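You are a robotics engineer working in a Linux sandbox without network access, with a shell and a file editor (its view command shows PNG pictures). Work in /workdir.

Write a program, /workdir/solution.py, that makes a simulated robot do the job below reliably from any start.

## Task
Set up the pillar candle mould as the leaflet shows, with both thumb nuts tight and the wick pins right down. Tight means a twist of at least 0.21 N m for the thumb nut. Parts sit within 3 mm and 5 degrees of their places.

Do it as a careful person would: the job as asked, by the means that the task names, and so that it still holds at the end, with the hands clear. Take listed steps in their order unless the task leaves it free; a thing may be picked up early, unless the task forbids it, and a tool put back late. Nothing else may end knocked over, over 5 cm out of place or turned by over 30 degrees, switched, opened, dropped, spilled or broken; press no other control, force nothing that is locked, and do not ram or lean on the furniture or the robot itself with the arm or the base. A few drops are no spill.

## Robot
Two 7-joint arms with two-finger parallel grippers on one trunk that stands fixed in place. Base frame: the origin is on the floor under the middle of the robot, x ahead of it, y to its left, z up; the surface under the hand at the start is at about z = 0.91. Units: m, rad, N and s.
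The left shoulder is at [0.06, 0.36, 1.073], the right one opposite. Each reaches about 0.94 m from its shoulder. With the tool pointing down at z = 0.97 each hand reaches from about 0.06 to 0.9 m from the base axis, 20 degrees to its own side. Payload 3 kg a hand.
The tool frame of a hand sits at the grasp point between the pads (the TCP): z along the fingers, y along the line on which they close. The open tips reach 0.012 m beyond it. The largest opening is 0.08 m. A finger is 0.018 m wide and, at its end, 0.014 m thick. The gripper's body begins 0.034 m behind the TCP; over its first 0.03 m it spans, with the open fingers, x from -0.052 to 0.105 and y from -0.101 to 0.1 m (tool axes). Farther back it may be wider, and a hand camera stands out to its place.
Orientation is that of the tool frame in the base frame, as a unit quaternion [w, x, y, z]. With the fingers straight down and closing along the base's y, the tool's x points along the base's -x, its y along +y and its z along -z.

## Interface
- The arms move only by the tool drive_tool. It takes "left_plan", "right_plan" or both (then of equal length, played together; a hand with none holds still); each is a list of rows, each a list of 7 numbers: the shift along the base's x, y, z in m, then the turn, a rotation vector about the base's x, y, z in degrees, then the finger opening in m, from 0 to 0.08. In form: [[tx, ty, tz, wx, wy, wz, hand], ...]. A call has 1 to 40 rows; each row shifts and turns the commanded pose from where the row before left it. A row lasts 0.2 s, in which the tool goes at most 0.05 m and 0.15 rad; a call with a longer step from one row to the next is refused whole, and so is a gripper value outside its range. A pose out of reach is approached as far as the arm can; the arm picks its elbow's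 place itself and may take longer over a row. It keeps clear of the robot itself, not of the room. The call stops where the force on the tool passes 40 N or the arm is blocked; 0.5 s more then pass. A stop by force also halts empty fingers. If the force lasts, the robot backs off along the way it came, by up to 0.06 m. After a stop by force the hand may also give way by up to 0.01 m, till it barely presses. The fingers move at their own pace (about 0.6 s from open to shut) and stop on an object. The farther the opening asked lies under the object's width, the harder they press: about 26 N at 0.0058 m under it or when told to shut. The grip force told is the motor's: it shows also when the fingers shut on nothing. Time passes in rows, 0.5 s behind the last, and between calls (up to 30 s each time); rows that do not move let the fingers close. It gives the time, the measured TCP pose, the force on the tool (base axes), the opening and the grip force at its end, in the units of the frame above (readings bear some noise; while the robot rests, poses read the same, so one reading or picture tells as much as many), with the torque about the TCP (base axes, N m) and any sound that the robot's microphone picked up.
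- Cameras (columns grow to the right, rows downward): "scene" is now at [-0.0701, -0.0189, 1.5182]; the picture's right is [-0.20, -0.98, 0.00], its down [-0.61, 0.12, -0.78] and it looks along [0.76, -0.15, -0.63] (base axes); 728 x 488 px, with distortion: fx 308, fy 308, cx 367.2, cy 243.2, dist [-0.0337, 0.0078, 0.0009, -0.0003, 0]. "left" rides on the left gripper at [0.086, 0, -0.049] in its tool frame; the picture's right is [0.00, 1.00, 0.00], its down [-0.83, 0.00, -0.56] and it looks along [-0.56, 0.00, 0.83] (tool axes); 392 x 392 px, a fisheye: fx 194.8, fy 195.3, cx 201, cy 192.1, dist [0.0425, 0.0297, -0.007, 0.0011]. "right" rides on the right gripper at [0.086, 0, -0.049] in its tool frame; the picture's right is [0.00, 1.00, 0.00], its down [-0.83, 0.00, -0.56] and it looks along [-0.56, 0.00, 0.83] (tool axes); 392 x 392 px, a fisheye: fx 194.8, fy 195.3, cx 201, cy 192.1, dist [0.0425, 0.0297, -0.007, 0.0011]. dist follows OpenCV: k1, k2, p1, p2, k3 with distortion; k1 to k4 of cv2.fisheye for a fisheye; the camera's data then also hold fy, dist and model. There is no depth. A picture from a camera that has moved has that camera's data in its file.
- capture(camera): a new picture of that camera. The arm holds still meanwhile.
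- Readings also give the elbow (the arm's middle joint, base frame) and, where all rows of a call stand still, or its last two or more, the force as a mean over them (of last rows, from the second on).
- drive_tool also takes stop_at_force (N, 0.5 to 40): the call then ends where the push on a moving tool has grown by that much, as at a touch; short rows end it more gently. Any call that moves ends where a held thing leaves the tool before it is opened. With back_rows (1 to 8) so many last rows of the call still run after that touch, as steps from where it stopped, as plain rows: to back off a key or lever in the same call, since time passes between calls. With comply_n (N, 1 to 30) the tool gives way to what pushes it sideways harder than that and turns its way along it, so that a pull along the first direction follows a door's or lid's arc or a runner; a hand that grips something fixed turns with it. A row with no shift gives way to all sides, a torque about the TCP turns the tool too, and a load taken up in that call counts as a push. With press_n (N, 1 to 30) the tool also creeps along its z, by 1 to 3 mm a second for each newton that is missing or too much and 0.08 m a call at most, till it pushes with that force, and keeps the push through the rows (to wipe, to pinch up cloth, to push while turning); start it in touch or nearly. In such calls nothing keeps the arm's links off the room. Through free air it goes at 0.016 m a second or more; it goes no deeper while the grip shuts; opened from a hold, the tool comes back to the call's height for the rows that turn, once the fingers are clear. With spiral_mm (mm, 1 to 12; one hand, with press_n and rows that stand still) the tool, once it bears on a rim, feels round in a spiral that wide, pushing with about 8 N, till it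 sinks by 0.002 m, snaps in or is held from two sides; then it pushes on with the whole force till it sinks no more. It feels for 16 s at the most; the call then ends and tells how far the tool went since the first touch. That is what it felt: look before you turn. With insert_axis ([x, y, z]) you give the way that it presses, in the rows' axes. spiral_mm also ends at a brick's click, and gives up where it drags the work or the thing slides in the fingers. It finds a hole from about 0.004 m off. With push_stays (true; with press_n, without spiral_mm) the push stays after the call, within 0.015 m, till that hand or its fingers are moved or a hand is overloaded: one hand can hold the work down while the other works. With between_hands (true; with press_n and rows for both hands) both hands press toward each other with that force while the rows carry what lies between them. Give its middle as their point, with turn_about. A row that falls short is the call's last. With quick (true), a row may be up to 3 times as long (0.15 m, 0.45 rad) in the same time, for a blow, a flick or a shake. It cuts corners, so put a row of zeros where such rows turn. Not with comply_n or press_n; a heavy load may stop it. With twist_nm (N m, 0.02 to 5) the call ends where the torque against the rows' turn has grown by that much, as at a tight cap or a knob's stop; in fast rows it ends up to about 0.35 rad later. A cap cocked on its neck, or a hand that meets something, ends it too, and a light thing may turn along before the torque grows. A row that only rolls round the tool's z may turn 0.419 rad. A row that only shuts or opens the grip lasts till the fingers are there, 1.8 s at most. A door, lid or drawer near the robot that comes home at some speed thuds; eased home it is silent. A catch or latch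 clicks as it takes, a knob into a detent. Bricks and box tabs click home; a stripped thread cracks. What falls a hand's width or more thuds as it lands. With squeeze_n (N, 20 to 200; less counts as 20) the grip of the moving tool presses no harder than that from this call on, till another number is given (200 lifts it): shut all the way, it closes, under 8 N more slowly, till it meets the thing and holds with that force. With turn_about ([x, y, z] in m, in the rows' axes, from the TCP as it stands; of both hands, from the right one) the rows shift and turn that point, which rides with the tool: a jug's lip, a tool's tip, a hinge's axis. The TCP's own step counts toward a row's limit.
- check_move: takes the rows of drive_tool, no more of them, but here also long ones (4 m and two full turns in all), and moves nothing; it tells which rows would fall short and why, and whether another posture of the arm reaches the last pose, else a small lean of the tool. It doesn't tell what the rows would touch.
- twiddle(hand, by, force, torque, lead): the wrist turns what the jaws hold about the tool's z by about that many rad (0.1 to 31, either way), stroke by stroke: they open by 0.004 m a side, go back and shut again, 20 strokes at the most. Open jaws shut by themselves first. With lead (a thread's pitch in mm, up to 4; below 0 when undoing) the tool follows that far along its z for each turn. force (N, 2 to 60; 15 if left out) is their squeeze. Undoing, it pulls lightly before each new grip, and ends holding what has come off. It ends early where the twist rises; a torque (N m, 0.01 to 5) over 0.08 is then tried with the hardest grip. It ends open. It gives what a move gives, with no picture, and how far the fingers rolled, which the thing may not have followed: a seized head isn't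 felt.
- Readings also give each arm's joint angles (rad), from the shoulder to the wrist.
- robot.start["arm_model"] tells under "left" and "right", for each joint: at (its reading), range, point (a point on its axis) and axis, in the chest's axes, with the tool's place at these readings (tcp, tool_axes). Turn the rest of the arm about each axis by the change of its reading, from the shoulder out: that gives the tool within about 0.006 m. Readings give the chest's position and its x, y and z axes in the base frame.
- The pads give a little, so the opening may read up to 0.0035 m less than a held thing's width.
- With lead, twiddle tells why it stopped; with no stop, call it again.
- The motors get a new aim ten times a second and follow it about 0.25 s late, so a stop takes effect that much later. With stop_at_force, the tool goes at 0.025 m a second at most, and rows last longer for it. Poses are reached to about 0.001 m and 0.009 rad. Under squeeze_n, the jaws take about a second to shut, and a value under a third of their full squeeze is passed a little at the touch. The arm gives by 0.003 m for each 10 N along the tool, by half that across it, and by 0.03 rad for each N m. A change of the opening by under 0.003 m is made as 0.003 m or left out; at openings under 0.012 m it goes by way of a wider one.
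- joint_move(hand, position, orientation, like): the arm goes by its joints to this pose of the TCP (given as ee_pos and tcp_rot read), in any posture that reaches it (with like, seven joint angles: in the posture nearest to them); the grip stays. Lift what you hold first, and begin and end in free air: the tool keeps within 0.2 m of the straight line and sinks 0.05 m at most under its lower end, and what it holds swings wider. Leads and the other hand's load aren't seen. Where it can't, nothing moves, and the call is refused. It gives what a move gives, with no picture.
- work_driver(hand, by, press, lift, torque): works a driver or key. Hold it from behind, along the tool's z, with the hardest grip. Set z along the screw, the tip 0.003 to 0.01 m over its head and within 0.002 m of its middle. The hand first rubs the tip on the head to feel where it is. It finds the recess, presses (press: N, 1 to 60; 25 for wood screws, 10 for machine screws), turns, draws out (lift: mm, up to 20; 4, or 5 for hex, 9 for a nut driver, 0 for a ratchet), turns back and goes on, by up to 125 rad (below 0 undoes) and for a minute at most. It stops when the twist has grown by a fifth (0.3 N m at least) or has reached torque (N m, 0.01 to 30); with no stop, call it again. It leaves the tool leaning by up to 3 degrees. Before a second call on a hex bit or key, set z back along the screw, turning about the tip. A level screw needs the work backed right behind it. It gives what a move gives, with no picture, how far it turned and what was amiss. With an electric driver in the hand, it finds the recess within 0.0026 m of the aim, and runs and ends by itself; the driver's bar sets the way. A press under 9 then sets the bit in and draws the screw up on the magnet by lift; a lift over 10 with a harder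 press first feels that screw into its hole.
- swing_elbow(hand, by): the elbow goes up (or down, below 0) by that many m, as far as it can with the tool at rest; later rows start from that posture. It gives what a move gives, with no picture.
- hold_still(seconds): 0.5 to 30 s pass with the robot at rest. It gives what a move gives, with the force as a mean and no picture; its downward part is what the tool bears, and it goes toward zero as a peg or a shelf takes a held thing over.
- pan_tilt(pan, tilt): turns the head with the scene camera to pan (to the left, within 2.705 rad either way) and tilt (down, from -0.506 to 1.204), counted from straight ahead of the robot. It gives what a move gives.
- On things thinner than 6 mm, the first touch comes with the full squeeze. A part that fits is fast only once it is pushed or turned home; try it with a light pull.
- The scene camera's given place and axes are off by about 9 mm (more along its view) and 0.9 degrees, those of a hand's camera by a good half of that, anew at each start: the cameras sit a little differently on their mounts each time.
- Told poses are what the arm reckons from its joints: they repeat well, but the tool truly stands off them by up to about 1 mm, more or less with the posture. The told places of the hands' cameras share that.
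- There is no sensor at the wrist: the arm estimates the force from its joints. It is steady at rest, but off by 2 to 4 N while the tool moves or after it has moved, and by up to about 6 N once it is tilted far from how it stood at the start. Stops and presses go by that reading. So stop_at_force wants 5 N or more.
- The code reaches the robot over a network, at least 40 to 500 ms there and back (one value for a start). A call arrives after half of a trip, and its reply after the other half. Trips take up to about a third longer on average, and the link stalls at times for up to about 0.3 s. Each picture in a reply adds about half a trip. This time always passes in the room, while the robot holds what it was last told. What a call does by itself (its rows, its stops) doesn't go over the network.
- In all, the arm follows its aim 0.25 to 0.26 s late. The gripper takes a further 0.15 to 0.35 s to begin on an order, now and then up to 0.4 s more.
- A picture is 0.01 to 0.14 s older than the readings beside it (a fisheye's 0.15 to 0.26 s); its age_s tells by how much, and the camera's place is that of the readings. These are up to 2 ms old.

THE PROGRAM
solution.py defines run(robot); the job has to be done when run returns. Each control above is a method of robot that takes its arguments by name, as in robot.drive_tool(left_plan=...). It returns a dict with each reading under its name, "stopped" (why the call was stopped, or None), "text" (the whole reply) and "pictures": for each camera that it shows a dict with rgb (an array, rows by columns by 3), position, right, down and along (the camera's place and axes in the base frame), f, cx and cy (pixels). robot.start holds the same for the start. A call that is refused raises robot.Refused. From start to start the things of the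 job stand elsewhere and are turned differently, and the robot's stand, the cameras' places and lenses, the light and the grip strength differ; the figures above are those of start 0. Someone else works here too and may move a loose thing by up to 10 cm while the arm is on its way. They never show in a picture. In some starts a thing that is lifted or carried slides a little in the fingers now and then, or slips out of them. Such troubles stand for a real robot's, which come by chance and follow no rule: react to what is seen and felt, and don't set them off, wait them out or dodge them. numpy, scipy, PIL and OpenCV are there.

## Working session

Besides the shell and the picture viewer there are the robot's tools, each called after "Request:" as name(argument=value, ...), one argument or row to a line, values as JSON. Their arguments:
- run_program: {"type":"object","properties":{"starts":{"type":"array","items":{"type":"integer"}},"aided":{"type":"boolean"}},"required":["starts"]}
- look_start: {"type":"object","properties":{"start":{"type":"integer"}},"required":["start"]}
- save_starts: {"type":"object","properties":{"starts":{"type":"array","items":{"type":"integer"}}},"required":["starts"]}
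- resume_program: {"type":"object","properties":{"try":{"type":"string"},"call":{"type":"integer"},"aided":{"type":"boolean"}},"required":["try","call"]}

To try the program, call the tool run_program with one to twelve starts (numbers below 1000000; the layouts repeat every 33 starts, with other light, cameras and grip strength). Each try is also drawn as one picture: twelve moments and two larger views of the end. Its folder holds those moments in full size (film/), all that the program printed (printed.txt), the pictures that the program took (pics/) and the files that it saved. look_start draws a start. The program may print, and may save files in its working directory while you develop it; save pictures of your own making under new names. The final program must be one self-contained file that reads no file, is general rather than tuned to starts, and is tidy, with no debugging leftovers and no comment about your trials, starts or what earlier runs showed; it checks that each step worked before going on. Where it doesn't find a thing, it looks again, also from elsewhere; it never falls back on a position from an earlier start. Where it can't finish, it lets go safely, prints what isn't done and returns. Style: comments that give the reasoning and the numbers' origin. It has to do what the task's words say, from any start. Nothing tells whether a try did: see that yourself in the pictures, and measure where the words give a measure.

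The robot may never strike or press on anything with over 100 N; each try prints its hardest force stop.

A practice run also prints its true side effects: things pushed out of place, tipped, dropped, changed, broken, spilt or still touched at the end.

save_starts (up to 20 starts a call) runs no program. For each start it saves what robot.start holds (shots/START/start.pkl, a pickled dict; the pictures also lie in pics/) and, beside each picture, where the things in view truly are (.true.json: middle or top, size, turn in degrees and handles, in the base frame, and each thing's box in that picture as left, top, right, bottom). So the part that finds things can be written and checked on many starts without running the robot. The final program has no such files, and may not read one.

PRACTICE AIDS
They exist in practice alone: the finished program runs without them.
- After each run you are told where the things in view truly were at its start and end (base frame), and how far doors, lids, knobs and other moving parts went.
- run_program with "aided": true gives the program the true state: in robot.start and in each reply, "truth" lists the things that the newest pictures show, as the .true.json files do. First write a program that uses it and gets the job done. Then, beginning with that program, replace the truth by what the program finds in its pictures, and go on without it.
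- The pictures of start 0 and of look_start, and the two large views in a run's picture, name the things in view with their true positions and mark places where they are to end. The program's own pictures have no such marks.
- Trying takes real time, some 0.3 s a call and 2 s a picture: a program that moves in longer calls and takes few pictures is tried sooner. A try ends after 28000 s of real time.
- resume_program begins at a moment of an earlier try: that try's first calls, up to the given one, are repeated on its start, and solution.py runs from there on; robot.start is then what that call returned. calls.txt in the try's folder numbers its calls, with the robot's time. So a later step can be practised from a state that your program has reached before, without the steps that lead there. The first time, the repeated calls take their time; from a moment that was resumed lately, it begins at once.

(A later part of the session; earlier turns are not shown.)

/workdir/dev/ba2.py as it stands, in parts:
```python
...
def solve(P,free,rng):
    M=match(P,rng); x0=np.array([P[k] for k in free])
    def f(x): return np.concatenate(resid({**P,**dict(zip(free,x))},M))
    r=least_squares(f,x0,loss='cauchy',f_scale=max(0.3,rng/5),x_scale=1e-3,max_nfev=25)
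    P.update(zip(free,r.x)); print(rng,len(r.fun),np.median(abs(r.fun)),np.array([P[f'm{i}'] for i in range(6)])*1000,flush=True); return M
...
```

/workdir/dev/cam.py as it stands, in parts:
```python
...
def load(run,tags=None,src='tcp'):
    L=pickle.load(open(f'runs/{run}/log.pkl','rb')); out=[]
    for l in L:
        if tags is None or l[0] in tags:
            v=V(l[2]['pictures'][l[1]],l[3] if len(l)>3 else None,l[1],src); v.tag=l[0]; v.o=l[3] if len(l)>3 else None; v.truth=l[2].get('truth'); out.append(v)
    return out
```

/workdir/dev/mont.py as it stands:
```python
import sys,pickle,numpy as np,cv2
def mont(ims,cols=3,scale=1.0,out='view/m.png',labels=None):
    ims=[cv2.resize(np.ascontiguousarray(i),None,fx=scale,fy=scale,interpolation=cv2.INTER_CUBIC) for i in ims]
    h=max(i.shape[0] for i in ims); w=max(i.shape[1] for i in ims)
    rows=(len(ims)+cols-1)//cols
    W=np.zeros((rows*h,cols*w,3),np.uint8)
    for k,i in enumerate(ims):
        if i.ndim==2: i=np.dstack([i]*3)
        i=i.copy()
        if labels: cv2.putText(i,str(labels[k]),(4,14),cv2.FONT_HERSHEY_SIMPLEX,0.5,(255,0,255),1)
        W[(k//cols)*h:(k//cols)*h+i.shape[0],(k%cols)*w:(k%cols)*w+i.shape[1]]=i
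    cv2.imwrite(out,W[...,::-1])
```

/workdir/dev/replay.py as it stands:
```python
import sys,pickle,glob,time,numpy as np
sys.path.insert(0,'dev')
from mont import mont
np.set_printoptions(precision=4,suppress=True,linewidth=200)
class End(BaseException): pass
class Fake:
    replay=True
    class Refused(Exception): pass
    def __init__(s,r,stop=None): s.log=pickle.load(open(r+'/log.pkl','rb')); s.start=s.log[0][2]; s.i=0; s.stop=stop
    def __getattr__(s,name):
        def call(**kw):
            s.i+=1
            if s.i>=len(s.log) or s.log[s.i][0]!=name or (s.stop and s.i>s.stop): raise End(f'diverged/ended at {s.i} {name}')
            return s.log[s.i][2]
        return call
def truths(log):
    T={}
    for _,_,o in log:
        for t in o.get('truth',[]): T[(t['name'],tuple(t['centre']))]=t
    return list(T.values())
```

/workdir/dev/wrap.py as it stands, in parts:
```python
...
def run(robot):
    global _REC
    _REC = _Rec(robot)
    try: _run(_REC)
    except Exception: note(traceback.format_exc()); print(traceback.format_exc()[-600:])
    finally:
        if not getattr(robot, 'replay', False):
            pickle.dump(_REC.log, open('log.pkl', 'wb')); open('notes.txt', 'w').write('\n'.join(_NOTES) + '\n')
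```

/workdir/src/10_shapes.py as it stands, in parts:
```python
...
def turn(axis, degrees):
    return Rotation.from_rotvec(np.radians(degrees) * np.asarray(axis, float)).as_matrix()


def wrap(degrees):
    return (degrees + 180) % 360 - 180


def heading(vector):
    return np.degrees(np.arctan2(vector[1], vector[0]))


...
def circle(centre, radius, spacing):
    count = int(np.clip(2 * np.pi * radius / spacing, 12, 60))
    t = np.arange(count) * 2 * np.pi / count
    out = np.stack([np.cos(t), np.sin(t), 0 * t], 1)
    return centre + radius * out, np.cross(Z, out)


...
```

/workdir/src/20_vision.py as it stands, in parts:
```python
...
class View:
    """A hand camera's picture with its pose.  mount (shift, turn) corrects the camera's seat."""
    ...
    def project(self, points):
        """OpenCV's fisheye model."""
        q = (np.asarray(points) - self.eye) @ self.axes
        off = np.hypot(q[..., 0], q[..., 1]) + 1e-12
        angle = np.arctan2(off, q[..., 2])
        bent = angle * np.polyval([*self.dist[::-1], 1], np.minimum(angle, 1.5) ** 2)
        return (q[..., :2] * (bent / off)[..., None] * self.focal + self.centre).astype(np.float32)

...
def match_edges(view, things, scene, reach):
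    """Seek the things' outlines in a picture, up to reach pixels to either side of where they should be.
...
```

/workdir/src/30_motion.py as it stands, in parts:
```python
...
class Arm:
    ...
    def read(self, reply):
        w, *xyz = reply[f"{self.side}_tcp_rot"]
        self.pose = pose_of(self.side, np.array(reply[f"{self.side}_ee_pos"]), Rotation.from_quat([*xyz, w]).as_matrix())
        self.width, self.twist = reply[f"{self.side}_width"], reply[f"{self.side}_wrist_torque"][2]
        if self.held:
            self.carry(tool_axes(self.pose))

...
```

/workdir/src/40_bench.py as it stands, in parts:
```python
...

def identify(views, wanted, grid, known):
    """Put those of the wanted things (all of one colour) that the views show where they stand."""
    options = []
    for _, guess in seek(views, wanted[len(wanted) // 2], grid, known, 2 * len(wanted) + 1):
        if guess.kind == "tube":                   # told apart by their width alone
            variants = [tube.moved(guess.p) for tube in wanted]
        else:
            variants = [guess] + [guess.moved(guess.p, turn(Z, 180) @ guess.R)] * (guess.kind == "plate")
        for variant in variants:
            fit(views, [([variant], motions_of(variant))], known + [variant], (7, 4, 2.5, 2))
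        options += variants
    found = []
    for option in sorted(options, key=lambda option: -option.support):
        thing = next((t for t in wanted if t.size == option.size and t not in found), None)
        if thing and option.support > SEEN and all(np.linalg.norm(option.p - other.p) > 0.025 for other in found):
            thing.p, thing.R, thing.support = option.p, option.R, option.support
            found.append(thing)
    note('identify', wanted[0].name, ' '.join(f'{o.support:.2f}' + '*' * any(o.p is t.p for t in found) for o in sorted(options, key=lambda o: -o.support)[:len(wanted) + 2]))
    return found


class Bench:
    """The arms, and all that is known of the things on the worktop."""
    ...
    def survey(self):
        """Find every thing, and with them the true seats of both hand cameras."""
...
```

Request:
run_program(
  starts=[0,1,2,3,4,5,6,7,8,9,10,11],
  aided=true,
)

```text
start 0: the program ran to its end; ended at 61 s after 27 calls; force stops 0; side effects: none; picture: runs/021_start0/film.png
truly, at the start (base frame, m): mould plate middle [0.707, -0.177, 0.978], turned -96.0 degrees; red silicone cone middle [0.725, 0.17, 0.922], turned 115.0 degrees; narrow mould tube middle [0.634, 0.141, 0.95], turned 48.0 degrees; yellow silicone cone middle [0.754, 0.007, 0.922], turned 139.0 degrees; medium mould tube middle [0.842, 0.121, 0.95], turned 163.0 degrees; blue silicone cone middle [0.509, -0.082, 0.922], turned -25.0 degrees; wide mould tube middle [0.629, 0.037, 0.95], turned 69.0 degrees; clamp bar middle [0.499, -0.267, 0.916], turned -90.0 degrees; wick pin middle [0.715, -0.397, 0.977], turned 14.0 degrees; wick pin middle [0.727, -0.445, 0.977], turned 14.0 degrees; wick pin middle [0.737, -0.486, 0.977], turned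 14.0 degrees; thumb nut middle [0.605, -0.255, 0.917], turned 113.0 degrees; thumb nut middle [0.578, -0.441, 0.917], turned 129.0 degrees; pin holder middle [0.726, -0.443, 0.932], turned -76.0 degrees
truly, at the end (base frame, m): mould plate middle [0.707, -0.177, 0.978], turned -96.0 degrees; red silicone cone middle [0.725, 0.17, 0.922], turned 115.0 degrees; narrow mould tube middle [0.634, 0.141, 0.95], turned 48.0 degrees; yellow silicone cone middle [0.754, 0.007, 0.922], turned 139.0 degrees; medium mould tube middle [0.842, 0.121, 0.95], turned 163.0 degrees; blue silicone cone middle [0.509, -0.082, 0.922], turned -25.0 degrees; wide mould tube middle [0.629, 0.037, 0.95], turned 69.0 degrees; clamp bar middle [0.499, -0.267, 0.916], turned -90.0 degrees; wick pin middle [0.715, -0.397, 0.977], turned 14.0 degrees; wick pin middle [0.727, -0.445, 0.977], turned 14.0 degrees; wick pin middle [0.737, -0.486, 0.977], turned 14.0 degrees; thumb nut middle [0.605, -0.255, 0.917], turned 113.0 degrees; thumb nut middle [0.578, -0.441, 0.917], turned 129.0 degrees; leaflet middle [0.952, -0.203, 1.043], turned -96.0 degrees; pin holder middle [0.726, -0.443, 0.932], turned -76.0 degrees

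start 1: the program ran to its end; ended at 60 s after 27 calls; force stops 0; side effects: none; picture: runs/021_start1/film.png
truly, at the start (base frame, m): mould plate middle [0.754, -0.173, 0.978], turned 100.0 degrees; red silicone cone middle [0.638, -0.242, 0.922], turned -32.0 degrees; narrow mould tube middle [0.594, -0.034, 0.95], turned 119.0 degrees; yellow silicone cone middle [0.801, 0.036, 0.922], turned 37.0 degrees; medium mould tube middle [0.812, 0.119, 0.95], turned -114.0 degrees; blue silicone cone middle [0.688, 0.069, 0.922], turned 96.0 degrees; wide mould tube middle [0.633, -0.144, 0.95], turned 161.0 degrees; clamp bar middle [0.525, -0.21, 0.916], turned -98.0 degrees; wick pin middle [0.763, -0.364, 0.977], turned 2.0 degrees; wick pin middle [0.765, -0.413, 0.977], turned 2.0 degrees; wick pin middle [0.766, -0.456, 0.977], turned 2.0 degrees; thumb nut middle [0.693, -0.38, 0.917], turned -26.0 degrees; thumb nut middle [0.543, -0.4, 0.917], turned -101.0 degrees; pin holder middle [0.765, -0.412, 0.932], turned -88.0 degrees
truly, at the end (base frame, m): mould plate middle [0.754, -0.173, 0.978], turned 100.0 degrees; red silicone cone middle [0.638, -0.242, 0.922], turned -32.0 degrees; narrow mould tube middle [0.594, -0.034, 0.95], turned 119.0 degrees; yellow silicone cone middle [0.801, 0.036, 0.922], turned 37.0 degrees; medium mould tube middle [0.812, 0.119, 0.95], turned -114.0 degrees; blue silicone cone middle [0.688, 0.069, 0.922], turned 96.0 degrees; wide mould tube middle [0.633, -0.144, 0.95], turned 161.0 degrees; clamp bar middle [0.525, -0.21, 0.916], turned -98.0 degrees; wick pin middle [0.763, -0.364, 0.977], turned 2.0 degrees; wick pin middle [0.765, -0.413, 0.977], turned 2.0 degrees; wick pin middle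 [0.766, -0.456, 0.977], turned 2.0 degrees; thumb nut middle [0.693, -0.38, 0.917], turned -26.0 degrees; thumb nut middle [0.543, -0.4, 0.917], turned -101.0 degrees; leaflet middle [0.956, -0.203, 1.043], turned -90.0 degrees; pin holder middle [0.765, -0.412, 0.932], turned -88.0 degrees

start 2: the program ran to its end; ended at 67 s after 27 calls; force stops 0; side effects: none; picture: runs/021_start2/film.png
truly, at the start (base frame, m): mould plate middle [0.646, -0.159, 0.978], turned -73.0 degrees; red silicone cone middle [0.787, -0.258, 0.922], turned 56.0 degrees; narrow mould tube middle [0.767, -0.073, 0.95], turned -150.0 degrees; yellow silicone cone middle [0.83, 0.119, 0.922], turned -94.0 degrees; medium mould tube middle [0.655, 0.137, 0.95], turned 91.0 degrees; blue silicone cone middle [0.519, -0.016, 0.922], turned -9.0 degrees; wide mould tube middle [0.698, 0.028, 0.95], turned -10.0 degrees; clamp bar middle [0.512, -0.446, 0.916], turned 94.0 degrees; wick pin middle [0.678, -0.372, 0.977], turned 7.0 degrees; wick pin middle [0.684, -0.421, 0.977], turned 7.0 degrees; wick pin middle [0.689, -0.463, 0.977], turned 7.0 degrees; thumb nut middle [0.524, -0.288, 0.917], turned 15.0 degrees; thumb nut middle [0.577, -0.354, 0.917], turned -16.0 degrees; pin holder middle [0.684, -0.419, 0.932], turned -83.0 degrees
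truly, at the end (base frame, m): mould plate middle [0.646, -0.159, 0.978], turned -73.0 degrees; red silicone cone middle [0.787, -0.258, 0.922], turned 56.0 degrees; narrow mould tube middle [0.767, -0.073, 0.95], turned -150.0 degrees; yellow silicone cone middle [0.83, 0.119, 0.922], turned -94.0 degrees; medium mould tube middle [0.655, 0.137, 0.95], turned 91.0 degrees; blue silicone cone middle [0.519, -0.016, 0.922], turned -9.0 degrees; wide mould tube middle [0.698, 0.028, 0.95], turned -10.0 degrees; clamp bar middle [0.512, -0.446, 0.916], turned 94.0 degrees; wick pin middle [0.678, -0.372, 0.977], turned 7.0 degrees; wick pin middle [0.684, -0.421, 0.977], turned 7.0 degrees; wick pin middle [0.689, -0.463, 0.977], turned 7.0 degrees; thumb nut middle [0.524, -0.288, 0.917], turned 15.0 degrees; thumb nut middle [0.577, -0.354, 0.917], turned -16.0 degrees; pin holder middle [0.684, -0.419, 0.932], turned -83.0 degrees; leaflet middle [0.961, -0.159, 1.043], turned -86.0 degrees

start 3: the program ran to its end; ended at 59 s after 27 calls; force stops 0; side effects: none; picture: runs/021_start3/film.png
truly, at the start (base frame, m): mould plate middle [0.649, -0.193, 0.978], turned -91.0 degrees; red silicone cone middle [0.8, 0.037, 0.922], turned -22.0 degrees; narrow mould tube middle [0.875, -0.007, 0.95], turned 170.0 degrees; yellow silicone cone middle [0.558, 0.135, 0.922], turned 21.0 degrees; medium mould tube middle [0.654, -0.02, 0.95], turned -176.0 degrees; blue silicone cone middle [0.549, 0.0, 0.922], turned 153.0 degrees; wide mould tube middle [0.75, -0.194, 0.95], turned -152.0 degrees; clamp bar middle [0.54, -0.202, 0.916], turned 77.0 degrees; wick pin middle [0.727, -0.363, 0.977], turned 17.0 degrees; wick pin middle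 [0.742, -0.41, 0.977], turned 17.0 degrees; wick pin middle [0.755, -0.451, 0.977], turned 17.0 degrees; thumb nut middle [0.612, -0.399, 0.917], turned 37.0 degrees; thumb nut middle [0.595, -0.52, 0.917], turned -143.0 degrees; pin holder middle [0.742, -0.409, 0.932], turned -73.0 degrees
truly, at the end (base frame, m): mould plate middle [0.649, -0.193, 0.978], turned -91.0 degrees; red silicone cone middle [0.8, 0.037, 0.922], turned -22.0 degrees; narrow mould tube middle [0.875, -0.007, 0.95], turned 170.0 degrees; yellow silicone cone middle [0.558, 0.135, 0.922], turned 21.0 degrees; medium mould tube middle [0.654, -0.02, 0.95], turned -176.0 degrees; blue silicone cone middle [0.549, 0.0, 0.922], turned 153.0 degrees; wide mould tube middle [0.75, -0.194, 0.95], turned -152.0 degrees; clamp bar middle [0.54, -0.202, 0.916], turned 77.0 degrees; wick pin middle [0.727, -0.363, 0.977], turned 17.0 degrees; wick pin middle [0.742, -0.41, 0.977], turned 17.0 degrees; wick pin middle [0.755, -0.451, 0.977], turned 17.0 degrees; thumb nut middle [0.612, -0.399, 0.917], turned 37.0 degrees; thumb nut middle [0.595, -0.52, 0.917], turned -143.0 degrees; pin holder middle [0.742, -0.409, 0.932], turned -73.0 degrees; leaflet middle [0.953, -0.273, 1.043], turned -90.0 degrees

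start 4: the program ran to its end; ended at 65 s after 27 calls; force stops 0; side effects: none; picture: runs/021_start4/film.png
truly, at the start (base frame, m): mould plate middle [0.702, -0.189, 0.978], turned 121.0 degrees; red silicone cone middle [0.666, 0.046, 0.922], turned 126.0 degrees; narrow mould tube middle [0.849, 0.094, 0.95], turned 164.0 degrees; yellow silicone cone middle [0.751, 0.056, 0.922], turned 142.0 degrees; medium mould tube middle [0.536, 0.169, 0.95], turned -44.0 degrees; blue silicone cone middle [0.528, 0.004, 0.922], turned 159.0 degrees; wide mould tube middle [0.668, 0.133, 0.95], turned -170.0 degrees; clamp bar middle [0.52, -0.219, 0.916], turned -87.0 degrees; wick pin middle [0.629, -0.361, 0.977], turned 0.0 degrees; wick pin middle [0.629, -0.411, 0.977], turned 0.0 degrees; wick pin middle [0.63, -0.453, 0.977], turned 0.0 degrees; thumb nut middle [0.566, -0.417, 0.917], turned 4.0 degrees; thumb nut middle [0.554, -0.506, 0.917], turned 163.0 degrees; pin holder middle [0.629, -0.409, 0.932], turned -90.0 degrees; leaflet middle [0.922, -0.229, 1.043], turned -88.0 degrees
truly, at the end (base frame, m): mould plate middle [0.702, -0.189, 0.978], turned 121.0 degrees; red silicone cone middle [0.666, 0.046, 0.922], turned 126.0 degrees; narrow mould tube middle [0.849, 0.094, 0.95], turned 164.0 degrees; yellow silicone cone middle [0.751, 0.056, 0.922], turned 142.0 degrees; medium mould tube middle [0.536, 0.169, 0.95], turned -44.0 degrees; blue silicone cone middle [0.528, 0.004, 0.922], turned 159.0 degrees; wide mould tube middle [0.668, 0.133, 0.95], turned -170.0 degrees; clamp bar middle [0.52, -0.219, 0.916], turned -87.0 degrees; wick pin middle [0.629, -0.361, 0.977], turned 0.0 degrees; wick pin middle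 [0.629, -0.411, 0.977], turned 0.0 degrees; wick pin middle [0.63, -0.453, 0.977], turned 0.0 degrees; thumb nut middle [0.566, -0.417, 0.917], turned 4.0 degrees; thumb nut middle [0.554, -0.506, 0.917], turned 163.0 degrees; leaflet middle [0.922, -0.229, 1.043], turned -88.0 degrees; pin holder middle [0.629, -0.409, 0.932], turned -90.0 degrees

start 5: the program ran to its end; ended at 61 s after 27 calls; force stops 0; side effects: none; picture: runs/021_start5/film.png
truly, at the start (base frame, m): mould plate middle [0.691, -0.153, 0.978], turned 90.0 degrees; red silicone cone middle [0.762, 0.054, 0.922], turned -12.0 degrees; narrow mould tube middle [0.598, 0.104, 0.95], turned -140.0 degrees; yellow silicone cone middle [0.841, 0.078, 0.922], turned 81.0 degrees; medium mould tube middle [0.784, -0.101, 0.95], turned 65.0 degrees; blue silicone cone middle [0.578, 0.012, 0.922], turned 64.0 degrees; wide mould tube middle [0.737, 0.129, 0.95], turned -85.0 degrees; clamp bar middle [0.531, -0.192, 0.916], turned -83.0 degrees; wick pin middle [0.701, -0.391, 0.977], turned -17.0 degrees; wick pin middle [0.687, -0.439, 0.977], turned -17.0 degrees; wick pin middle [0.674, -0.479, 0.977], turned -17.0 degrees; thumb nut middle [0.668, -0.321, 0.917], turned 32.0 degrees; thumb nut middle [0.561, -0.466, 0.917], turned -111.0 degrees; pin holder middle [0.687, -0.437, 0.932], turned -107.0 degrees
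truly, at the end (base frame, m): mould plate middle [0.691, -0.153, 0.978], turned 90.0 degrees; red silicone cone middle [0.762, 0.054, 0.922], turned -12.0 degrees; narrow mould tube middle [0.598, 0.104, 0.95], turned -140.0 degrees; yellow silicone cone middle [0.841, 0.078, 0.922], turned 81.0 degrees; medium mould tube middle [0.784, -0.101, 0.95], turned 65.0 degrees; blue silicone cone middle [0.578, 0.012, 0.922], turned 64.0 degrees; wide mould tube middle [0.737, 0.129, 0.95], turned -85.0 degrees; clamp bar middle [0.531, -0.192, 0.916], turned -83.0 degrees; wick pin middle [0.701, -0.391, 0.977], turned -17.0 degrees; wick pin middle [0.687, -0.439, 0.977], turned -17.0 degrees; wick pin middle [0.674, -0.479, 0.977], turned -17.0 degrees; thumb nut middle [0.668, -0.321, 0.917], turned 32.0 degrees; thumb nut middle [0.561, -0.466, 0.917], turned -111.0 degrees; leaflet middle [0.946, -0.223, 1.043], turned -92.0 degrees; pin holder middle [0.687, -0.437, 0.932], turned -107.0 degrees

start 6: the program ran to its end; ended at 58 s after 27 calls; force stops 0; side effects: none; picture: runs/021_start6/film.png
truly, at the start (base frame, m): mould plate middle [0.653, -0.189, 0.978], turned -87.0 degrees; red silicone cone middle [0.772, -0.209, 0.922], turned 86.0 degrees; narrow mould tube middle [0.642, 0.07, 0.95], turned 154.0 degrees; yellow silicone cone middle [0.784, 0.097, 0.922], turned 133.0 degrees; medium mould tube middle [0.523, 0.125, 0.95], turned 148.0 degrees; blue silicone cone middle [0.561, 0.039, 0.922], turned -87.0 degrees; wide mould tube middle [0.613, 0.154, 0.95], turned -130.0 degrees; clamp bar middle [0.52, -0.163, 0.916], turned -97.0 degrees; wick pin middle [0.706, -0.374, 0.977], turned -7.0 degrees; wick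 pin middle [0.7, -0.423, 0.977], turned -7.0 degrees; wick pin middle [0.694, -0.465, 0.977], turned -7.0 degrees; thumb nut middle [0.519, -0.377, 0.917], turned -11.0 degrees; thumb nut middle [0.701, -0.54, 0.917], turned -42.0 degrees; pin holder middle [0.7, -0.421, 0.932], turned -97.0 degrees
truly, at the end (base frame, m): mould plate middle [0.653, -0.189, 0.978], turned -87.0 degrees; red silicone cone middle [0.772, -0.209, 0.922], turned 86.0 degrees; narrow mould tube middle [0.642, 0.07, 0.95], turned 154.0 degrees; yellow silicone cone middle [0.784, 0.097, 0.922], turned 133.0 degrees; medium mould tube middle [0.523, 0.125, 0.95], turned 148.0 degrees; blue silicone cone middle [0.561, 0.039, 0.922], turned -87.0 degrees; wide mould tube middle [0.613, 0.154, 0.95], turned -130.0 degrees; clamp bar middle [0.52, -0.163, 0.916], turned -97.0 degrees; wick pin middle [0.706, -0.374, 0.977], turned -7.0 degrees; wick pin middle [0.7, -0.423, 0.977], turned -7.0 degrees; wick pin middle [0.694, -0.465, 0.977], turned -7.0 degrees; thumb nut middle [0.519, -0.377, 0.917], turned -11.0 degrees; thumb nut middle [0.701, -0.54, 0.917], turned -42.0 degrees; pin holder middle [0.7, -0.421, 0.932], turned -97.0 degrees; leaflet middle [0.955, -0.204, 1.043], turned -93.0 degrees

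start 7: the program ran to its end; ended at 62 s after 27 calls; force stops 0; side effects: none; picture: runs/021_start7/film.png
truly, at the start (base frame, m): mould plate middle [0.634, -0.15, 0.978], turned 84.0 degrees; red silicone cone middle [0.766, -0.094, 0.922], turned -138.0 degrees; narrow mould tube middle [0.776, 0.006, 0.95], turned 143.0 degrees; yellow silicone cone middle [0.932, 0.071, 0.922], turned -50.0 degrees; medium mould tube middle [0.669, 0.048, 0.95], turned 70.0 degrees; blue silicone cone middle [0.567, 0.048, 0.922], turned -9.0 degrees; wide mould tube middle [0.703, 0.141, 0.95], turned -176.0 degrees; clamp bar middle [0.514, -0.202, 0.916], turned -90.0 degrees; wick pin middle [0.775, -0.296, 0.977], turned -23.0 degrees; wick pin middle [0.755, -0.342, 0.977], turned -23.0 degrees; wick pin middle [0.738, -0.38, 0.977], turned -23.0 degrees; thumb nut middle [0.603, -0.317, 0.917], turned 141.0 degrees; thumb nut middle [0.654, -0.513, 0.917], turned 147.0 degrees; pin holder middle [0.756, -0.34, 0.932], turned -113.0 degrees
truly, at the end (base frame, m): mould plate middle [0.634, -0.15, 0.978], turned 84.0 degrees; red silicone cone middle [0.766, -0.094, 0.922], turned -138.0 degrees; narrow mould tube middle [0.776, 0.006, 0.95], turned 143.0 degrees; yellow silicone cone middle [0.932, 0.071, 0.922], turned -50.0 degrees; medium mould tube middle [0.669, 0.048, 0.95], turned 70.0 degrees; blue silicone cone middle [0.567, 0.048, 0.922], turned -9.0 degrees; wide mould tube middle [0.703, 0.141, 0.95], turned -176.0 degrees; clamp bar middle [0.514, -0.202, 0.916], turned -90.0 degrees; wick pin middle [0.775, -0.296, 0.977], turned -23.0 degrees; wick pin middle [0.755, -0.342, 0.977], turned -23.0 degrees; wick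 pin middle [0.738, -0.38, 0.977], turned -23.0 degrees; thumb nut middle [0.603, -0.317, 0.917], turned 141.0 degrees; thumb nut middle [0.654, -0.513, 0.917], turned 147.0 degrees; pin holder middle [0.756, -0.34, 0.932], turned -113.0 degrees; leaflet middle [0.948, -0.208, 1.043], turned -91.0 degrees

start 8: the program ran to its end; ended at 60 s after 27 calls; force stops 0; side effects: none; picture: runs/021_start8/film.png
truly, at the start (base frame, m): mould plate middle [0.699, -0.174, 0.978], turned 136.0 degrees; red silicone cone middle [0.633, 0.086, 0.922], turned -154.0 degrees; narrow mould tube middle [0.74, 0.0, 0.95], turned 98.0 degrees; yellow silicone cone middle [0.744, 0.115, 0.922], turned 45.0 degrees; medium mould tube middle [0.946, 0.124, 0.95], turned 165.0 degrees; blue silicone cone middle [0.657, -0.01, 0.922], turned -5.0 degrees; wide mould tube middle [0.543, 0.088, 0.95], turned 33.0 degrees; clamp bar middle [0.535, -0.155, 0.916], turned -85.0 degrees; wick pin middle [0.755, -0.36, 0.977], turned -32.0 degrees; wick pin middle [0.729, -0.402, 0.977], turned -31.0 degrees; wick pin middle [0.707, -0.439, 0.977], turned -31.0 degrees; thumb nut middle [0.6, -0.353, 0.917], turned 22.0 degrees; thumb nut middle [0.531, -0.432, 0.917], turned -96.0 degrees; pin holder middle [0.73, -0.401, 0.932], turned -121.0 degrees
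truly, at the end (base frame, m): mould plate middle [0.699, -0.174, 0.978], turned 136.0 degrees; red silicone cone middle [0.633, 0.086, 0.922], turned -154.0 degrees; narrow mould tube middle [0.74, 0.0, 0.95], turned 98.0 degrees; yellow silicone cone middle [0.744, 0.115, 0.922], turned 45.0 degrees; medium mould tube middle [0.946, 0.124, 0.95], turned 165.0 degrees; blue silicone cone middle [0.657, -0.01, 0.922], turned -5.0 degrees; wide mould tube middle [0.543, 0.088, 0.95], turned 33.0 degrees; clamp bar middle [0.535, -0.155, 0.916], turned -85.0 degrees; wick pin middle [0.755, -0.36, 0.977], turned -32.0 degrees; wick pin middle [0.729, -0.402, 0.977], turned -31.0 degrees; wick pin middle [0.707, -0.439, 0.977], turned -31.0 degrees; thumb nut middle [0.6, -0.353, 0.917], turned 22.0 degrees; thumb nut middle [0.531, -0.432, 0.917], turned -96.0 degrees; leaflet middle [0.948, -0.18, 1.043], turned -93.0 degrees; pin holder middle [0.73, -0.401, 0.932], turned -121.0 degrees

start 9: the program ran to its end; ended at 67 s after 31 calls; force stops 0; side effects: none; picture: runs/021_start9/film.png
truly, at the start (base frame, m): mould plate middle [0.695, -0.197, 0.978], turned -87.0 degrees; red silicone cone middle [0.679, 0.021, 0.922], turned -116.0 degrees; narrow mould tube middle [0.503, -0.041, 0.95], turned 16.0 degrees; yellow silicone cone middle [0.779, -0.007, 0.922], turned -159.0 degrees; medium mould tube middle [0.532, 0.144, 0.95], turned -10.0 degrees; blue silicone cone middle [0.583, 0.017, 0.922], turned -162.0 degrees; wide mould tube middle [0.652, 0.17, 0.95], turned 108.0 degrees; clamp bar middle [0.537, -0.238, 0.916], turned -103.0 degrees; wick pin middle [0.767, -0.381, 0.977], turned -34.0 degrees; wick pin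 middle [0.739, -0.422, 0.977], turned -34.0 degrees; wick pin middle [0.716, -0.458, 0.977], turned -34.0 degrees; thumb nut middle [0.618, -0.413, 0.917], turned -159.0 degrees; thumb nut middle [0.628, -0.521, 0.917], turned 129.0 degrees; pin holder middle [0.74, -0.421, 0.932], turned -124.0 degrees
truly, at the end (base frame, m): mould plate middle [0.695, -0.197, 0.978], turned -87.0 degrees; red silicone cone middle [0.679, 0.021, 0.922], turned -116.0 degrees; narrow mould tube middle [0.503, -0.041, 0.95], turned 16.0 degrees; yellow silicone cone middle [0.779, -0.007, 0.922], turned -159.0 degrees; medium mould tube middle [0.532, 0.144, 0.95], turned -10.0 degrees; blue silicone cone middle [0.583, 0.017, 0.922], turned -162.0 degrees; wide mould tube middle [0.652, 0.17, 0.95], turned 108.0 degrees; clamp bar middle [0.537, -0.238, 0.916], turned -103.0 degrees; wick pin middle [0.767, -0.381, 0.977], turned -34.0 degrees; wick pin middle [0.739, -0.422, 0.977], turned -34.0 degrees; wick pin middle [0.716, -0.458, 0.977], turned -34.0 degrees; thumb nut middle [0.618, -0.413, 0.917], turned -159.0 degrees; thumb nut middle [0.628, -0.521, 0.917], turned 129.0 degrees; leaflet middle [0.954, -0.094, 1.043], turned -81.0 degrees
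Traceback (most recent call last):
  File "solution.py", line 853, in run
    try: _run(_REC)
         ~~~~^^^^^^
  File "solution.py", line 831, in run
    bench.survey()
    ~~~~~~~~~~~~^^
  File "solution.py", line 795, in survey
    raise GiveUp("I cannot find the " + ", ".join(missing))
<run_path>.GiveUp: I cannot find the wide tube

start 10: the program ran to its end; ended at 64 s after 27 calls; force stops 0; side effects: none; picture: runs/021_start10/film.png
truly, at the start (base frame, m): mould plate middle [0.678, -0.175, 0.978], turned -90.0 degrees; red silicone cone middle [0.655, 0.013, 0.922], turned -30.0 degrees; narrow mould tube middle [0.587, 0.109, 0.95], turned 39.0 degrees; yellow silicone cone middle [0.797, -0.203, 0.922], turned 62.0 degrees; medium mould tube middle [0.704, 0.148, 0.95], turned -163.0 degrees; blue silicone cone middle [0.572, 0.026, 0.922], turned 108.0 degrees; wide mould tube middle [0.749, 0.06, 0.95], turned -51.0 degrees; clamp bar middle [0.525, -0.197, 0.916], turned -81.0 degrees; wick pin middle [0.763, -0.386, 0.977], turned 11.0 degrees; wick pin middle [0.772, -0.435, 0.977], turned 11.0 degrees; wick pin middle [0.78, -0.477, 0.977], turned 11.0 degrees; thumb nut middle [0.635, -0.36, 0.917], turned -159.0 degrees; thumb nut middle [0.563, -0.493, 0.917], turned 153.0 degrees; pin holder middle [0.772, -0.433, 0.932], turned -79.0 degrees
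truly, at the end (base frame, m): mould plate middle [0.678, -0.175, 0.978], turned -90.0 degrees; red silicone cone middle [0.655, 0.013, 0.922], turned -30.0 degrees; narrow mould tube middle [0.587, 0.109, 0.95], turned 39.0 degrees; yellow silicone cone middle [0.797, -0.203, 0.922], turned 62.0 degrees; medium mould tube middle [0.704, 0.148, 0.95], turned -163.0 degrees; blue silicone cone middle [0.572, 0.026, 0.922], turned 108.0 degrees; wide mould tube middle [0.749, 0.06, 0.95], turned -51.0 degrees; clamp bar middle [0.525, -0.197, 0.916], turned -81.0 degrees; wick pin middle [0.763, -0.386, 0.977], turned 11.0 degrees; wick pin middle [0.772, -0.435, 0.977], turned 11.0 degrees; wick pin middle [0.78, -0.477, 0.977], turned 11.0 degrees; thumb nut middle [0.635, -0.36, 0.917], turned -159.0 degrees; thumb nut middle [0.563, -0.493, 0.917], turned 153.0 degrees; leaflet middle [0.963, -0.092, 1.043], turned -85.0 degrees; pin holder middle [0.772, -0.433, 0.932], turned -79.0 degrees

start 11: the program ran to its end; ended at 60 s after 27 calls; force stops 0; side effects: none; picture: runs/021_start11/film.png
truly, at the start (base frame, m): mould plate middle [0.685, -0.192, 0.978], turned -90.0 degrees; red silicone cone middle [0.762, -0.017, 0.922], turned -120.0 degrees; narrow mould tube middle [0.781, -0.097, 0.95], turned 97.0 degrees; yellow silicone cone middle [0.576, -0.117, 0.922], turned -168.0 degrees; medium mould tube middle [0.579, 0.14, 0.95], turned 66.0 degrees; blue silicone cone middle [0.595, 0.03, 0.922], turned -62.0 degrees; wide mould tube middle [0.692, 0.064, 0.95], turned -168.0 degrees; clamp bar middle [0.521, -0.436, 0.916], turned 89.0 degrees; wick pin middle [0.747, -0.377, 0.977], turned -14.0 degrees; wick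 pin middle [0.735, -0.426, 0.977], turned -14.0 degrees; wick pin middle [0.725, -0.467, 0.977], turned -14.0 degrees; thumb nut middle [0.595, -0.225, 0.917], turned 98.0 degrees; thumb nut middle [0.636, -0.471, 0.917], turned -1.0 degrees; pin holder middle [0.735, -0.424, 0.932], turned -104.0 degrees
truly, at the end (base frame, m): mould plate middle [0.685, -0.192, 0.978], turned -90.0 degrees; red silicone cone middle [0.762, -0.017, 0.922], turned -120.0 degrees; narrow mould tube middle [0.781, -0.097, 0.95], turned 97.0 degrees; yellow silicone cone middle [0.576, -0.117, 0.922], turned -168.0 degrees; medium mould tube middle [0.579, 0.14, 0.95], turned 66.0 degrees; blue silicone cone middle [0.595, 0.03, 0.922], turned -62.0 degrees; wide mould tube middle [0.692, 0.064, 0.95], turned -168.0 degrees; clamp bar middle [0.521, -0.436, 0.916], turned 89.0 degrees; wick pin middle [0.747, -0.377, 0.977], turned -14.0 degrees; wick pin middle [0.735, -0.426, 0.977], turned -14.0 degrees; wick pin middle [0.725, -0.467, 0.977], turned -14.0 degrees; thumb nut middle [0.595, -0.225, 0.917], turned 98.0 degrees; thumb nut middle [0.636, -0.471, 0.917], turned -1.0 degrees; leaflet middle [0.949, -0.207, 1.043], turned -84.0 degrees; pin holder middle [0.735, -0.424, 0.932], turned -104.0 degrees
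```

```bash
cd /workdir && cat > dev/e1.py <<'EOF'
exec(open('dev/replay.py').read())
src=''.join(open(f).read() for f in sorted(glob.glob('src/[1-4]*.py')))
exec(src)
NOTES=[]
def note(*a): NOTES.append(' '.join(np.array2string(x,precision=4,separator=',').replace(' ','') if isinstance(x,np.ndarray) else f'{x:.2f}' if isinstance(x,float) else str(x) for x in a))
def err(th,T):
    key={'cone':th.colour,'tube':str(th.size),'pin':'wick'}.get(th.kind,th.kind)
    c=[t for t in T if key in t['name']]
    if not c: return None,np.zeros(2),0
    t=min(c,key=lambda t:np.linalg.norm(t['centre'][:2]-th.p[:2]))
    p=th.p if th.kind!='leaflet' else th.p+0.097*turn(Z,heading(th.R[:,0]))@X
    e=(p[:2]-t['centre'][:2])*1000
    return t,e,(wrap(heading(th.R[:,0])-t['yaw']) if th.kind=='plate' else wrap(2*(heading(th.R[:,0])-t['yaw']+90*(th.kind=='leaflet')))/2 if not th.solids[0].round else 0)
def draw(v,raw,things,scene,reach=2,S=3):
    im=cv2.resize((raw*(0.6+0.4*v.clear[...,None])).astype(np.uint8),None,fx=S,fy=S,interpolation=cv2.INTER_CUBIC)
    m=match_edges(v,things,scene,reach)
    if m:
        for q,o,f in zip(v.project(m[1]),m[3],m[4]):
            cv2.circle(im,tuple(((q+0.5)*S-0.5).round().astype(int)),1,(0,255,0) if f and abs(o)<1.2 else (255,0,255),-1)
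    return im
VIEWS=[]
_vi=View.__init__
def vi(s,picture,*a,**k): _vi(s,picture,*a,**k); s.raw=picture['rgb']; VIEWS.append(s)
View.__init__=vi
if __name__=='__main__' and len(sys.argv)>1:
  for r in sys.argv[1:]:
    NOTES.clear(); VIEWS.clear(); F=Fake(r); t0=time.time(); b=Bench(F); res='ok'
    try: b.survey()
    except (GiveUp,End) as e: res=str(e)
    T=truths(F.log); E={}
    for t in b.scene: E.setdefault(t.kind,[]).append(err(t,T)[1:])
    print(r[5:],res,f'{time.time()-t0:.0f}s',' '.join(f"{k}:{max(np.linalg.norm(e) for e,_ in v):.1f}"+(f"/{v[0][1]:.1f}" if v[0][1] else '') for k,v in E.items()))
    print('      ',' | '.join(n.replace('identify ','') for n in NOTES if 'mounts' not in n and 'cone' not in n and not n.startswith('pin')),'pins',[n.split()[1] for n in NOTES if n.startswith('pin')])
    pickle.dump([(t.kind,t.size,t.p,t.R) for t in b.scene],open(f'dev/scene_{int(r.split("start")[1])%33}.pkl','wb'))
EOF
(python3 dev/e1.py runs/021_start{0,1,2,3,4,5} > /tmp/a.txt &  python3 dev/e1.py runs/021_start{6,7,8,9,10,11} > /tmp/b.txt; wait); cat /tmp/a.txt /tmp/b.txt; grep '^.*pin' runs/021_start0/notes.txt
```

```text
Traceback (most recent call last):
  File "/workdir/dev/e1.py", line 27, in <module>
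    NOTES.clear(); VIEWS.clear(); F=Fake(r); t0=time.time(); b=Bench(F); res='ok'
                                    ~~~~^^^
  File "<string>", line 9, in __init__
FileNotFoundError: [Errno 2] No such file or directory: 'runs/021_start6/log.pkl'
Traceback (most recent call last):
  File "/workdir/dev/e1.py", line 27, in <module>
    NOTES.clear(); VIEWS.clear(); F=Fake(r); t0=time.time(); b=Bench(F); res='ok'
                                    ~~~~^^^
  File "<string>", line 9, in __init__
FileNotFoundError: [Errno 2] No such file or directory: 'runs/021_start0/log.pkl'
grep: runs/021_start0/notes.txt: No such file or directory
```

```bash
cd /workdir && ls runs/021_start0 runs/021_start0/pics | head -40; cat runs/021_start0/printed.txt | head; head -c 600 runs/021_start0/calls.txt; wc -l solution.py
```

```text
runs/021_start0:
calls.txt
film
film.png
pics
printed.txt
solution.py

runs/021_start0/pics:
000_left.json
000_left.png
000_right.json
000_right.png
000_scene.json
000_scene.png
002_left.json
002_left.png
005_left.json
005_left.png
009_right.json
009_right.png
011_right.json
011_right.png
014_right.json
014_right.png
016_right.json
016_right.png
019_right.json
019_right.png
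021_right.json
021_right.png
024_right.json
024_right.png
027_right.json
027_right.png
029_right.json
029_right.png
032_right.json
032_right.png
034_right.json
1 4.1 s drive_tool
2 4.3 s capture
3 7.9 s drive_tool
4 8.1 s capture
5 13.3 s drive_tool
6 15.2 s drive_tool
7 15.4 s capture
8 17.8 s drive_tool
9 18.0 s capture
10 20.4 s drive_tool
11 20.7 s capture
12 24.7 s drive_tool
13 24.9 s capture
14 28.4 s drive_tool
15 28.6 s capture
16 31.0 s drive_tool
17 31.2 s capture
18 33.6 s drive_tool
19 33.8 s capture
20 49.9 s drive_tool
21 50.2 s capture
22 53.6 s drive_tool
23 53.8 s capture
24 57.2 s drive_tool
25 57.4 s capture
26 61.0 s drive_tool
27 61.2 s capture
857 solution.py
```

```bash
cd /workdir && sed -i "s/if not getattr(robot, 'replay', False):/if type(robot).__name__ != 'Fake':/" dev/wrap.py && cat runs/021_start0/pics/009_right.json; echo; python3 - <<'EOF'
import pickle
s=pickle.load(open('/workdir/shots/0/start.pkl','rb')); print(s.keys()); print({k:(v if k!='rgb' else v.shape) for k,v in s['pictures']['right'].items()})
EOF
```

```text
{"position": [0.5153, -0.4214, 1.227], "right": [-0.0005, 1.0, 0.0004], "down": [0.8277, 0.0003, 0.5612], "along": [0.5612, 0.0006, -0.8277], "f": 194.8, "cx": 201.0, "cy": 192.1, "fy": 195.3, "dist": [0.0425, 0.0297, -0.007, 0.0011], "model": "fisheye", "age_s": 0.16}
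dict_keys(['stopped', 'text', 't', 'left_ee_pos', 'left_tcp_rot', 'left_force', 'left_wrist_torque', 'left_width', 'left_grasp_force', 'left_joint angles', 'left_elbow', 'right_ee_pos', 'right_tcp_rot', 'right_force', 'right_wrist_torque', 'right_width', 'right_grasp_force', 'right_joint angles', 'right_elbow', 'chest position', 'chest axes', 'head pan, tilt', 'pictures', 'arm_model'])
{'position': array([ 0.4151, -0.4663,  1.3223]), 'right': array([-9.e-04,  1.e+00,  4.e-04]), 'down': array([8.278e-01, 6.000e-04, 5.610e-01]), 'along': array([ 5.610e-01,  8.000e-04, -8.278e-01]), 'f': 194.8, 'cx': 201.0, 'cy': 192.1, 'fy': 195.3, 'dist': array([ 0.0425,  0.0297, -0.007 ,  0.0011]), 'model': 'fisheye', 'age_s': 0.182, 'rgb': (392, 392, 3)}
```

```bash
cd /workdir && cat > dev/mklog.py <<'EOF'
import sys,glob,json,pickle,cv2,numpy as np,os
from scipy.spatial.transform import Rotation
CP=np.array([0.086,0,-0.049]); CA=np.array([[0,1,0],[-0.8272,0,-0.5619],[-0.5619,0,0.8272]]).T
for r in sys.argv[1:]:
    n=int(r.split('start')[1]); st=pickle.load(open(f'shots/{n}/start.pkl','rb'))
    st['truth']=[t for f in glob.glob(f'shots/{n}/pics/*.true.json') for t in json.load(open(f))['things']]
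    pics=[f for f in sorted(glob.glob(r+'/pics/*.png')) if '/000_' not in f]
    log=[('start',{},st)]; cur={k:v for k,v in st.items() if k not in('pictures','truth')}; k=0
    calls=[l.split()[-1] for l in open(r+'/calls.txt')]
    for i,c in enumerate(calls):
        f=pics[k]; h=f.split('_')[-1][:-4]; d=json.load(open(f[:-3]+'json')); d['rgb']=cv2.imread(f)[...,::-1].copy()
        if c=='capture': log.append((c,{},{'pictures':{h:d}})); k+=1
        else:
            R=np.array([d['right'],d['down'],d['along']]).T@CA.T; cur=dict(cur); cur[h+'_ee_pos']=np.array(d['position'])-R@CP; q=Rotation.from_matrix(R).as_quat(); cur[h+'_tcp_rot']=[q[3],*q[:3]]; log.append((c,{},cur))
    pickle.dump(log,open(r+'/log.pkl','wb'))
EOF
python3 dev/mklog.py runs/021_start*; (python3 dev/e1.py runs/021_start{0,1,2,3,4,5} > /tmp/a.txt &  python3 dev/e1.py runs/021_start{6,7,8,9,10,11} > /tmp/b.txt; wait); cat /tmp/a.txt /tmp/b.txt
```

```text
021_start0 ok 14s leaflet:0.0 cone:1.5 bar:1.2/-0.1 holder:1.4/0.0 plate:1.0/0.1 nut:1.3 tube:0.6 pin:2.1
       bar 0.95* 0.61 0.52 | holder 0.89* 0.26 0.23 | plate 0.89* 0.64 0.29 | nut 1.00* 0.99* 0.00 0.00 | narrow tube 0.96* 0.95* 0.82* 0.50 0.41 pins ['0.91', '1.00', '1.00']
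021_start1 ok 14s leaflet:0.0 cone:0.9 bar:1.8/-0.4 holder:1.6/0.2 plate:1.2/-0.3 nut:1.4 tube:1.2 pin:4.3
       bar 0.98* 0.54 0.53 | holder 0.95* 0.33 0.27 | plate 0.88* 0.67 0.21 | nut 1.00* 0.99* 0.00 0.00 | narrow tube 0.97* 0.96* 0.95* 0.46 0.45 pins ['0.98', '0.97', '0.96']
021_start2 ok 13s leaflet:0.0 cone:1.9 bar:1.5/0.2 holder:1.5/-0.1 plate:1.5/-0.2 nut:1.4 tube:2.2 pin:4.7
       bar 0.99* 0.53 0.41 | holder 0.93* 0.30 0.23 | plate 0.85* 0.64 0.18 | nut 1.00* 0.83* 0.00 0.00 | narrow tube 0.97* 0.95* 0.87* 0.43 0.42 pins ['0.85', '0.99', '0.99']
021_start3 ok 15s leaflet:0.0 cone:1.3 bar:1.1/-0.3 holder:0.8/0.2 plate:0.9/-0.2 nut:1.2 tube:1.9 pin:3.8
       bar 0.98* 0.52 0.48 | holder 0.94* 0.29 0.24 | plate 0.86* 0.61 0.22 | nut 0.99* 0.94* 0.00 0.00 | narrow tube 1.00* 0.99* 0.96* 0.48 0.43 pins ['1.00', '1.00', '1.00']
021_start4 ok 15s leaflet:1.6/-0.5 cone:1.7 bar:1.5/0.2 holder:1.3/-0.1 plate:1.2/-0.3 nut:1.2 tube:2.1 pin:4.1
       bar 0.98* 0.62 0.52 | holder 0.90* 0.19 0.17 | plate 0.89* 0.62 0.46 | nut 0.96* 0.89* 0.00 0.00 | narrow tube 0.98* 0.90* 0.82* 0.47 0.46 pins ['0.96', '0.95', '0.92']
021_start5 ok 15s leaflet:0.0 cone:1.2 bar:1.3/-0.3 holder:0.5/-0.2 plate:0.4/-0.2 nut:0.7 tube:1.5 pin:3.0
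       bar 0.99* 0.56 0.53 | holder 0.91* 0.22 0.22 | plate 0.85* 0.64 0.22 | nut 1.00* 0.86* 0.00 0.00 | narrow tube 0.99* 0.92* 0.90* 0.50 0.48 pins ['0.93', '0.90', '0.98']
021_start6 ok 14s leaflet:0.0 cone:3.1 bar:1.7/-0.0 holder:3.3/-0.5 plate:2.3/0.3 nut:3.1 tube:1.8 pin:5.9
       bar 0.99* 0.62 0.52 | holder 0.89* 0.23 0.22 | plate 0.86* 0.61 0.28 | nut 0.97* 0.72* 0.00 0.00 | narrow tube 0.94* 0.84* 0.78* 0.51 0.40 pins ['0.97', '0.97', '1.00']
021_start7 ok 15s leaflet:0.0 cone:1.0 bar:0.6/0.2 holder:1.0/-0.5 plate:1.3/0.0 nut:1.4 tube:0.8 pin:3.0
       bar 0.97* 0.53 0.51 | holder 0.93* 0.35 0.28 | plate 0.82* 0.61 0.22 | nut 0.98* 0.76* 0.00 0.00 | narrow tube 0.99* 0.93* 0.82* 0.44 0.43 pins ['0.98', '0.99', '0.97']
021_start8 ok 15s leaflet:0.0 cone:2.3 bar:2.3/0.3 holder:2.7/-0.6 plate:2.3/-0.0 nut:2.6 tube:2.3 pin:6.3
       bar 0.99* 0.53 0.51 | holder 0.91* 0.28 0.24 | plate 0.86* 0.62 0.34 | nut 1.00* 0.95* 0.07 0.00 | narrow tube 0.95* 0.93* 0.87* 0.54 0.47 pins ['0.99', '0.99', '0.99']
021_start9 I cannot find the wide tube 14s leaflet:0.0 cone:1.4 bar:1.2/0.3 holder:1.6/0.4 plate:2.0/0.3 nut:1.2 tube:1.4 pin:3.2
       bar 0.99* 0.56 0.53 | holder 0.92* 0.26 0.25 | plate 0.88* 0.64 0.22 | nut 1.00* 1.00* 0.00 0.00 | narrow tube 0.97* 0.88* 0.44 0.43 0.40 | wide tube 0.07 0.05 0.02 pins ['0.98', '1.00', '0.99']
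021_start10 ok 16s leaflet:0.0 cone:2.6 bar:2.5/-0.2 holder:2.6/-0.2 plate:2.3/-0.0 nut:2.3 tube:2.4 pin:4.5
       bar 0.99* 0.55 0.53 | holder 0.93* 0.27 0.24 | plate 0.89* 0.64 0.25 | nut 0.97* 0.97* 0.33 0.00 | narrow tube 0.91* 0.86* 0.76* 0.41 0.39 pins ['0.97', '0.96', '1.00']
021_start11 ok 13s leaflet:0.0 cone:1.2 bar:1.5/0.4 holder:1.1/0.2 plate:0.6/-0.1 nut:1.1 tube:1.1 pin:4.0
       bar 0.99* 0.57 0.43 | holder 0.93* 0.27 0.23 | plate 0.88* 0.65 0.23 | nut 1.00* 0.90* 0.11 0.00 | narrow tube 0.99* 0.99* 0.90* 0.47 0.42 pins ['0.96', '1.00', '0.98']
```

```bash
cd /workdir && cat > dev/e2.py <<'EOF'
import sys; A=sys.argv[1:]; sys.argv=sys.argv[:1]
exec(open('dev/e1.py').read())
for r in A:
    VIEWS.clear(); F=Fake(r); b=Bench(F)
    try: b.survey()
    except (GiveUp,End) as e: print(e)
    T=truths(F.log)
    print(r,' '.join(f"{t.colour}:{err(t,T)[1].round(1)}" for t in b.scene if t.kind not in('leaflet','pin'))); print(NOTES[-1])
    parts=[t for t in b.scene if t.kind in('cone','bar','holder','nut')]
    out=[]
    for v in VIEWS:
        o,p,g,off,f=match_edges(v,parts,b.scene,3)
        J=np.hstack([g,np.cross(p-v.eye,g)])[f]; s=np.linalg.solve(J.T@J+np.diag([1e5]*3+[1e9]*3),J.T@off[f])
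        out.append(f"{np.median(abs(off[f])):.2f}{(s[:3]*1000).round(1)}")
    print(' '.join(out))
EOF
python3 dev/e2.py runs/021_start6 runs/021_start8 runs/021_start10
```

```text
runs/021_start6 red:[ 1.2 -2.8] yellow:[ 1.4 -2.3] blue:[ 1.2 -1.8] bar:[ 0.6 -1.7] holder:[ 0.5 -3.3] plate:[ 0.5 -2.2] nut:[ 1.  -2.5] nut:[ 0.9 -3. ] tube:[ 0.9 -1.5] tube:[ 0.9 -1.1] tube:[ 1.4 -1.1]
mounts [-0.0007,-0.0046,0.0059,-0.0052,-0.004,-0.0066] [0.0066,0.0028,-0.0026,0.0076,0.0006,-0.0074]
0.26[-0.1  1.7  0. ] 0.31[-0.5  1.2  1.2] 0.31[-0.   0.9 -0.9] 0.40[-0.8  0.7 -1.1] 0.13[ 0.4  0.1 -0.1] 0.17[ 0.  -0.6  0.1] 0.21[ 0.2 -0.5 -0.2] 0.14[ 0.2 -0.2  0.4] 0.13[ 0.  -0.2  0.6] 0.16[ 0.1 -0.3  0.1] 0.12[-0.4  0.4 -0.6] 0.15[-0.1 -0.1  0.2] 0.20[ 0.3 -0.1  0.3] 0.24[-0.3 -0.2  0. ] 0.14[ 0.2 -0.2  0.5]
runs/021_start8 red:[-0.7 -1.9] yellow:[-0.7 -2.2] blue:[-1.1 -1.6] bar:[-1.2 -2. ] holder:[-1.3 -2.4] plate:[-1.  -2.1] nut:[-1.7 -2. ] nut:[-1.2 -1.8] tube:[ 0.3 -2.2] tube:[-0.8 -1.4] tube:[-1.4 -0.6]
mounts [-0.0018,0.0032,-0.0144,0.0015,-0.0041,-0.0085] [-0.001,0.0035,-0.0025,0.0032,-0.0084,0.0039]
0.50[-0.6  1.9  1. ] 0.43[0.6 0.9 1.3] 0.31[0.  1.4 0.5] 0.47[-1.2  0.9 -0.2] 0.19[-0.2  0.4 -0.3] 0.26[ 0.2 -0.1 -0.3] 0.20[ 0.3 -0.6 -0.6] 0.23[ 0.4 -0.5  0.8] 0.14[-0.1 -0.3  0.5] 0.13[ 0.  -0.4  0.4] 0.31[-0.6  0.7 -0.3] 0.17[ 0.2 -0.6  0.4] 0.19[ 0.5 -0.7  0.9] 0.29[-0.4 -0.9  0.2] 0.22[ 0.4 -0.3  0.4]
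runs/021_start10 red:[-2.   1.4] yellow:[-2.4  0.9] blue:[-2.   1.6] bar:[-2.   1.5] holder:[-2.5  0.8] plate:[-2.1  0.9] nut:[-2.1  1. ] nut:[-2.   0.8] tube:[-1.5  1.3] tube:[-1.5  1.9] tube:[-0.9  2. ]
mounts [-0.0031,0.0009,-0.0017,-0.0083,-0.0004,0.0068] [0.0023,0.0042,0.0045,0.0005,-0.0013,-0.0016]
0.22[ 0.5 -0.4  0.3] 0.40[ 0.6 -1.1  1.3] 0.41[1.1 0.2 0.5] 0.19[0.4 0.4 0.4] 0.17[-0.   0.  -0.4] 0.23[-0.2 -0.1 -0.4] 0.27[ 0.4  0.5 -1.2] 0.13[ 0.  -0.2  0.5] 0.18[-0.4  0.3 -0. ] 0.15[-0.3  0.3  0.1] 0.16[0.4 0.3 0.9] 0.20[-0.2 -0.2  0.4] 0.20[0.3 0.1 0.5] 0.26[-0.4 -0.4  0.1] 0.19[0.4 0.1 0.2]
```

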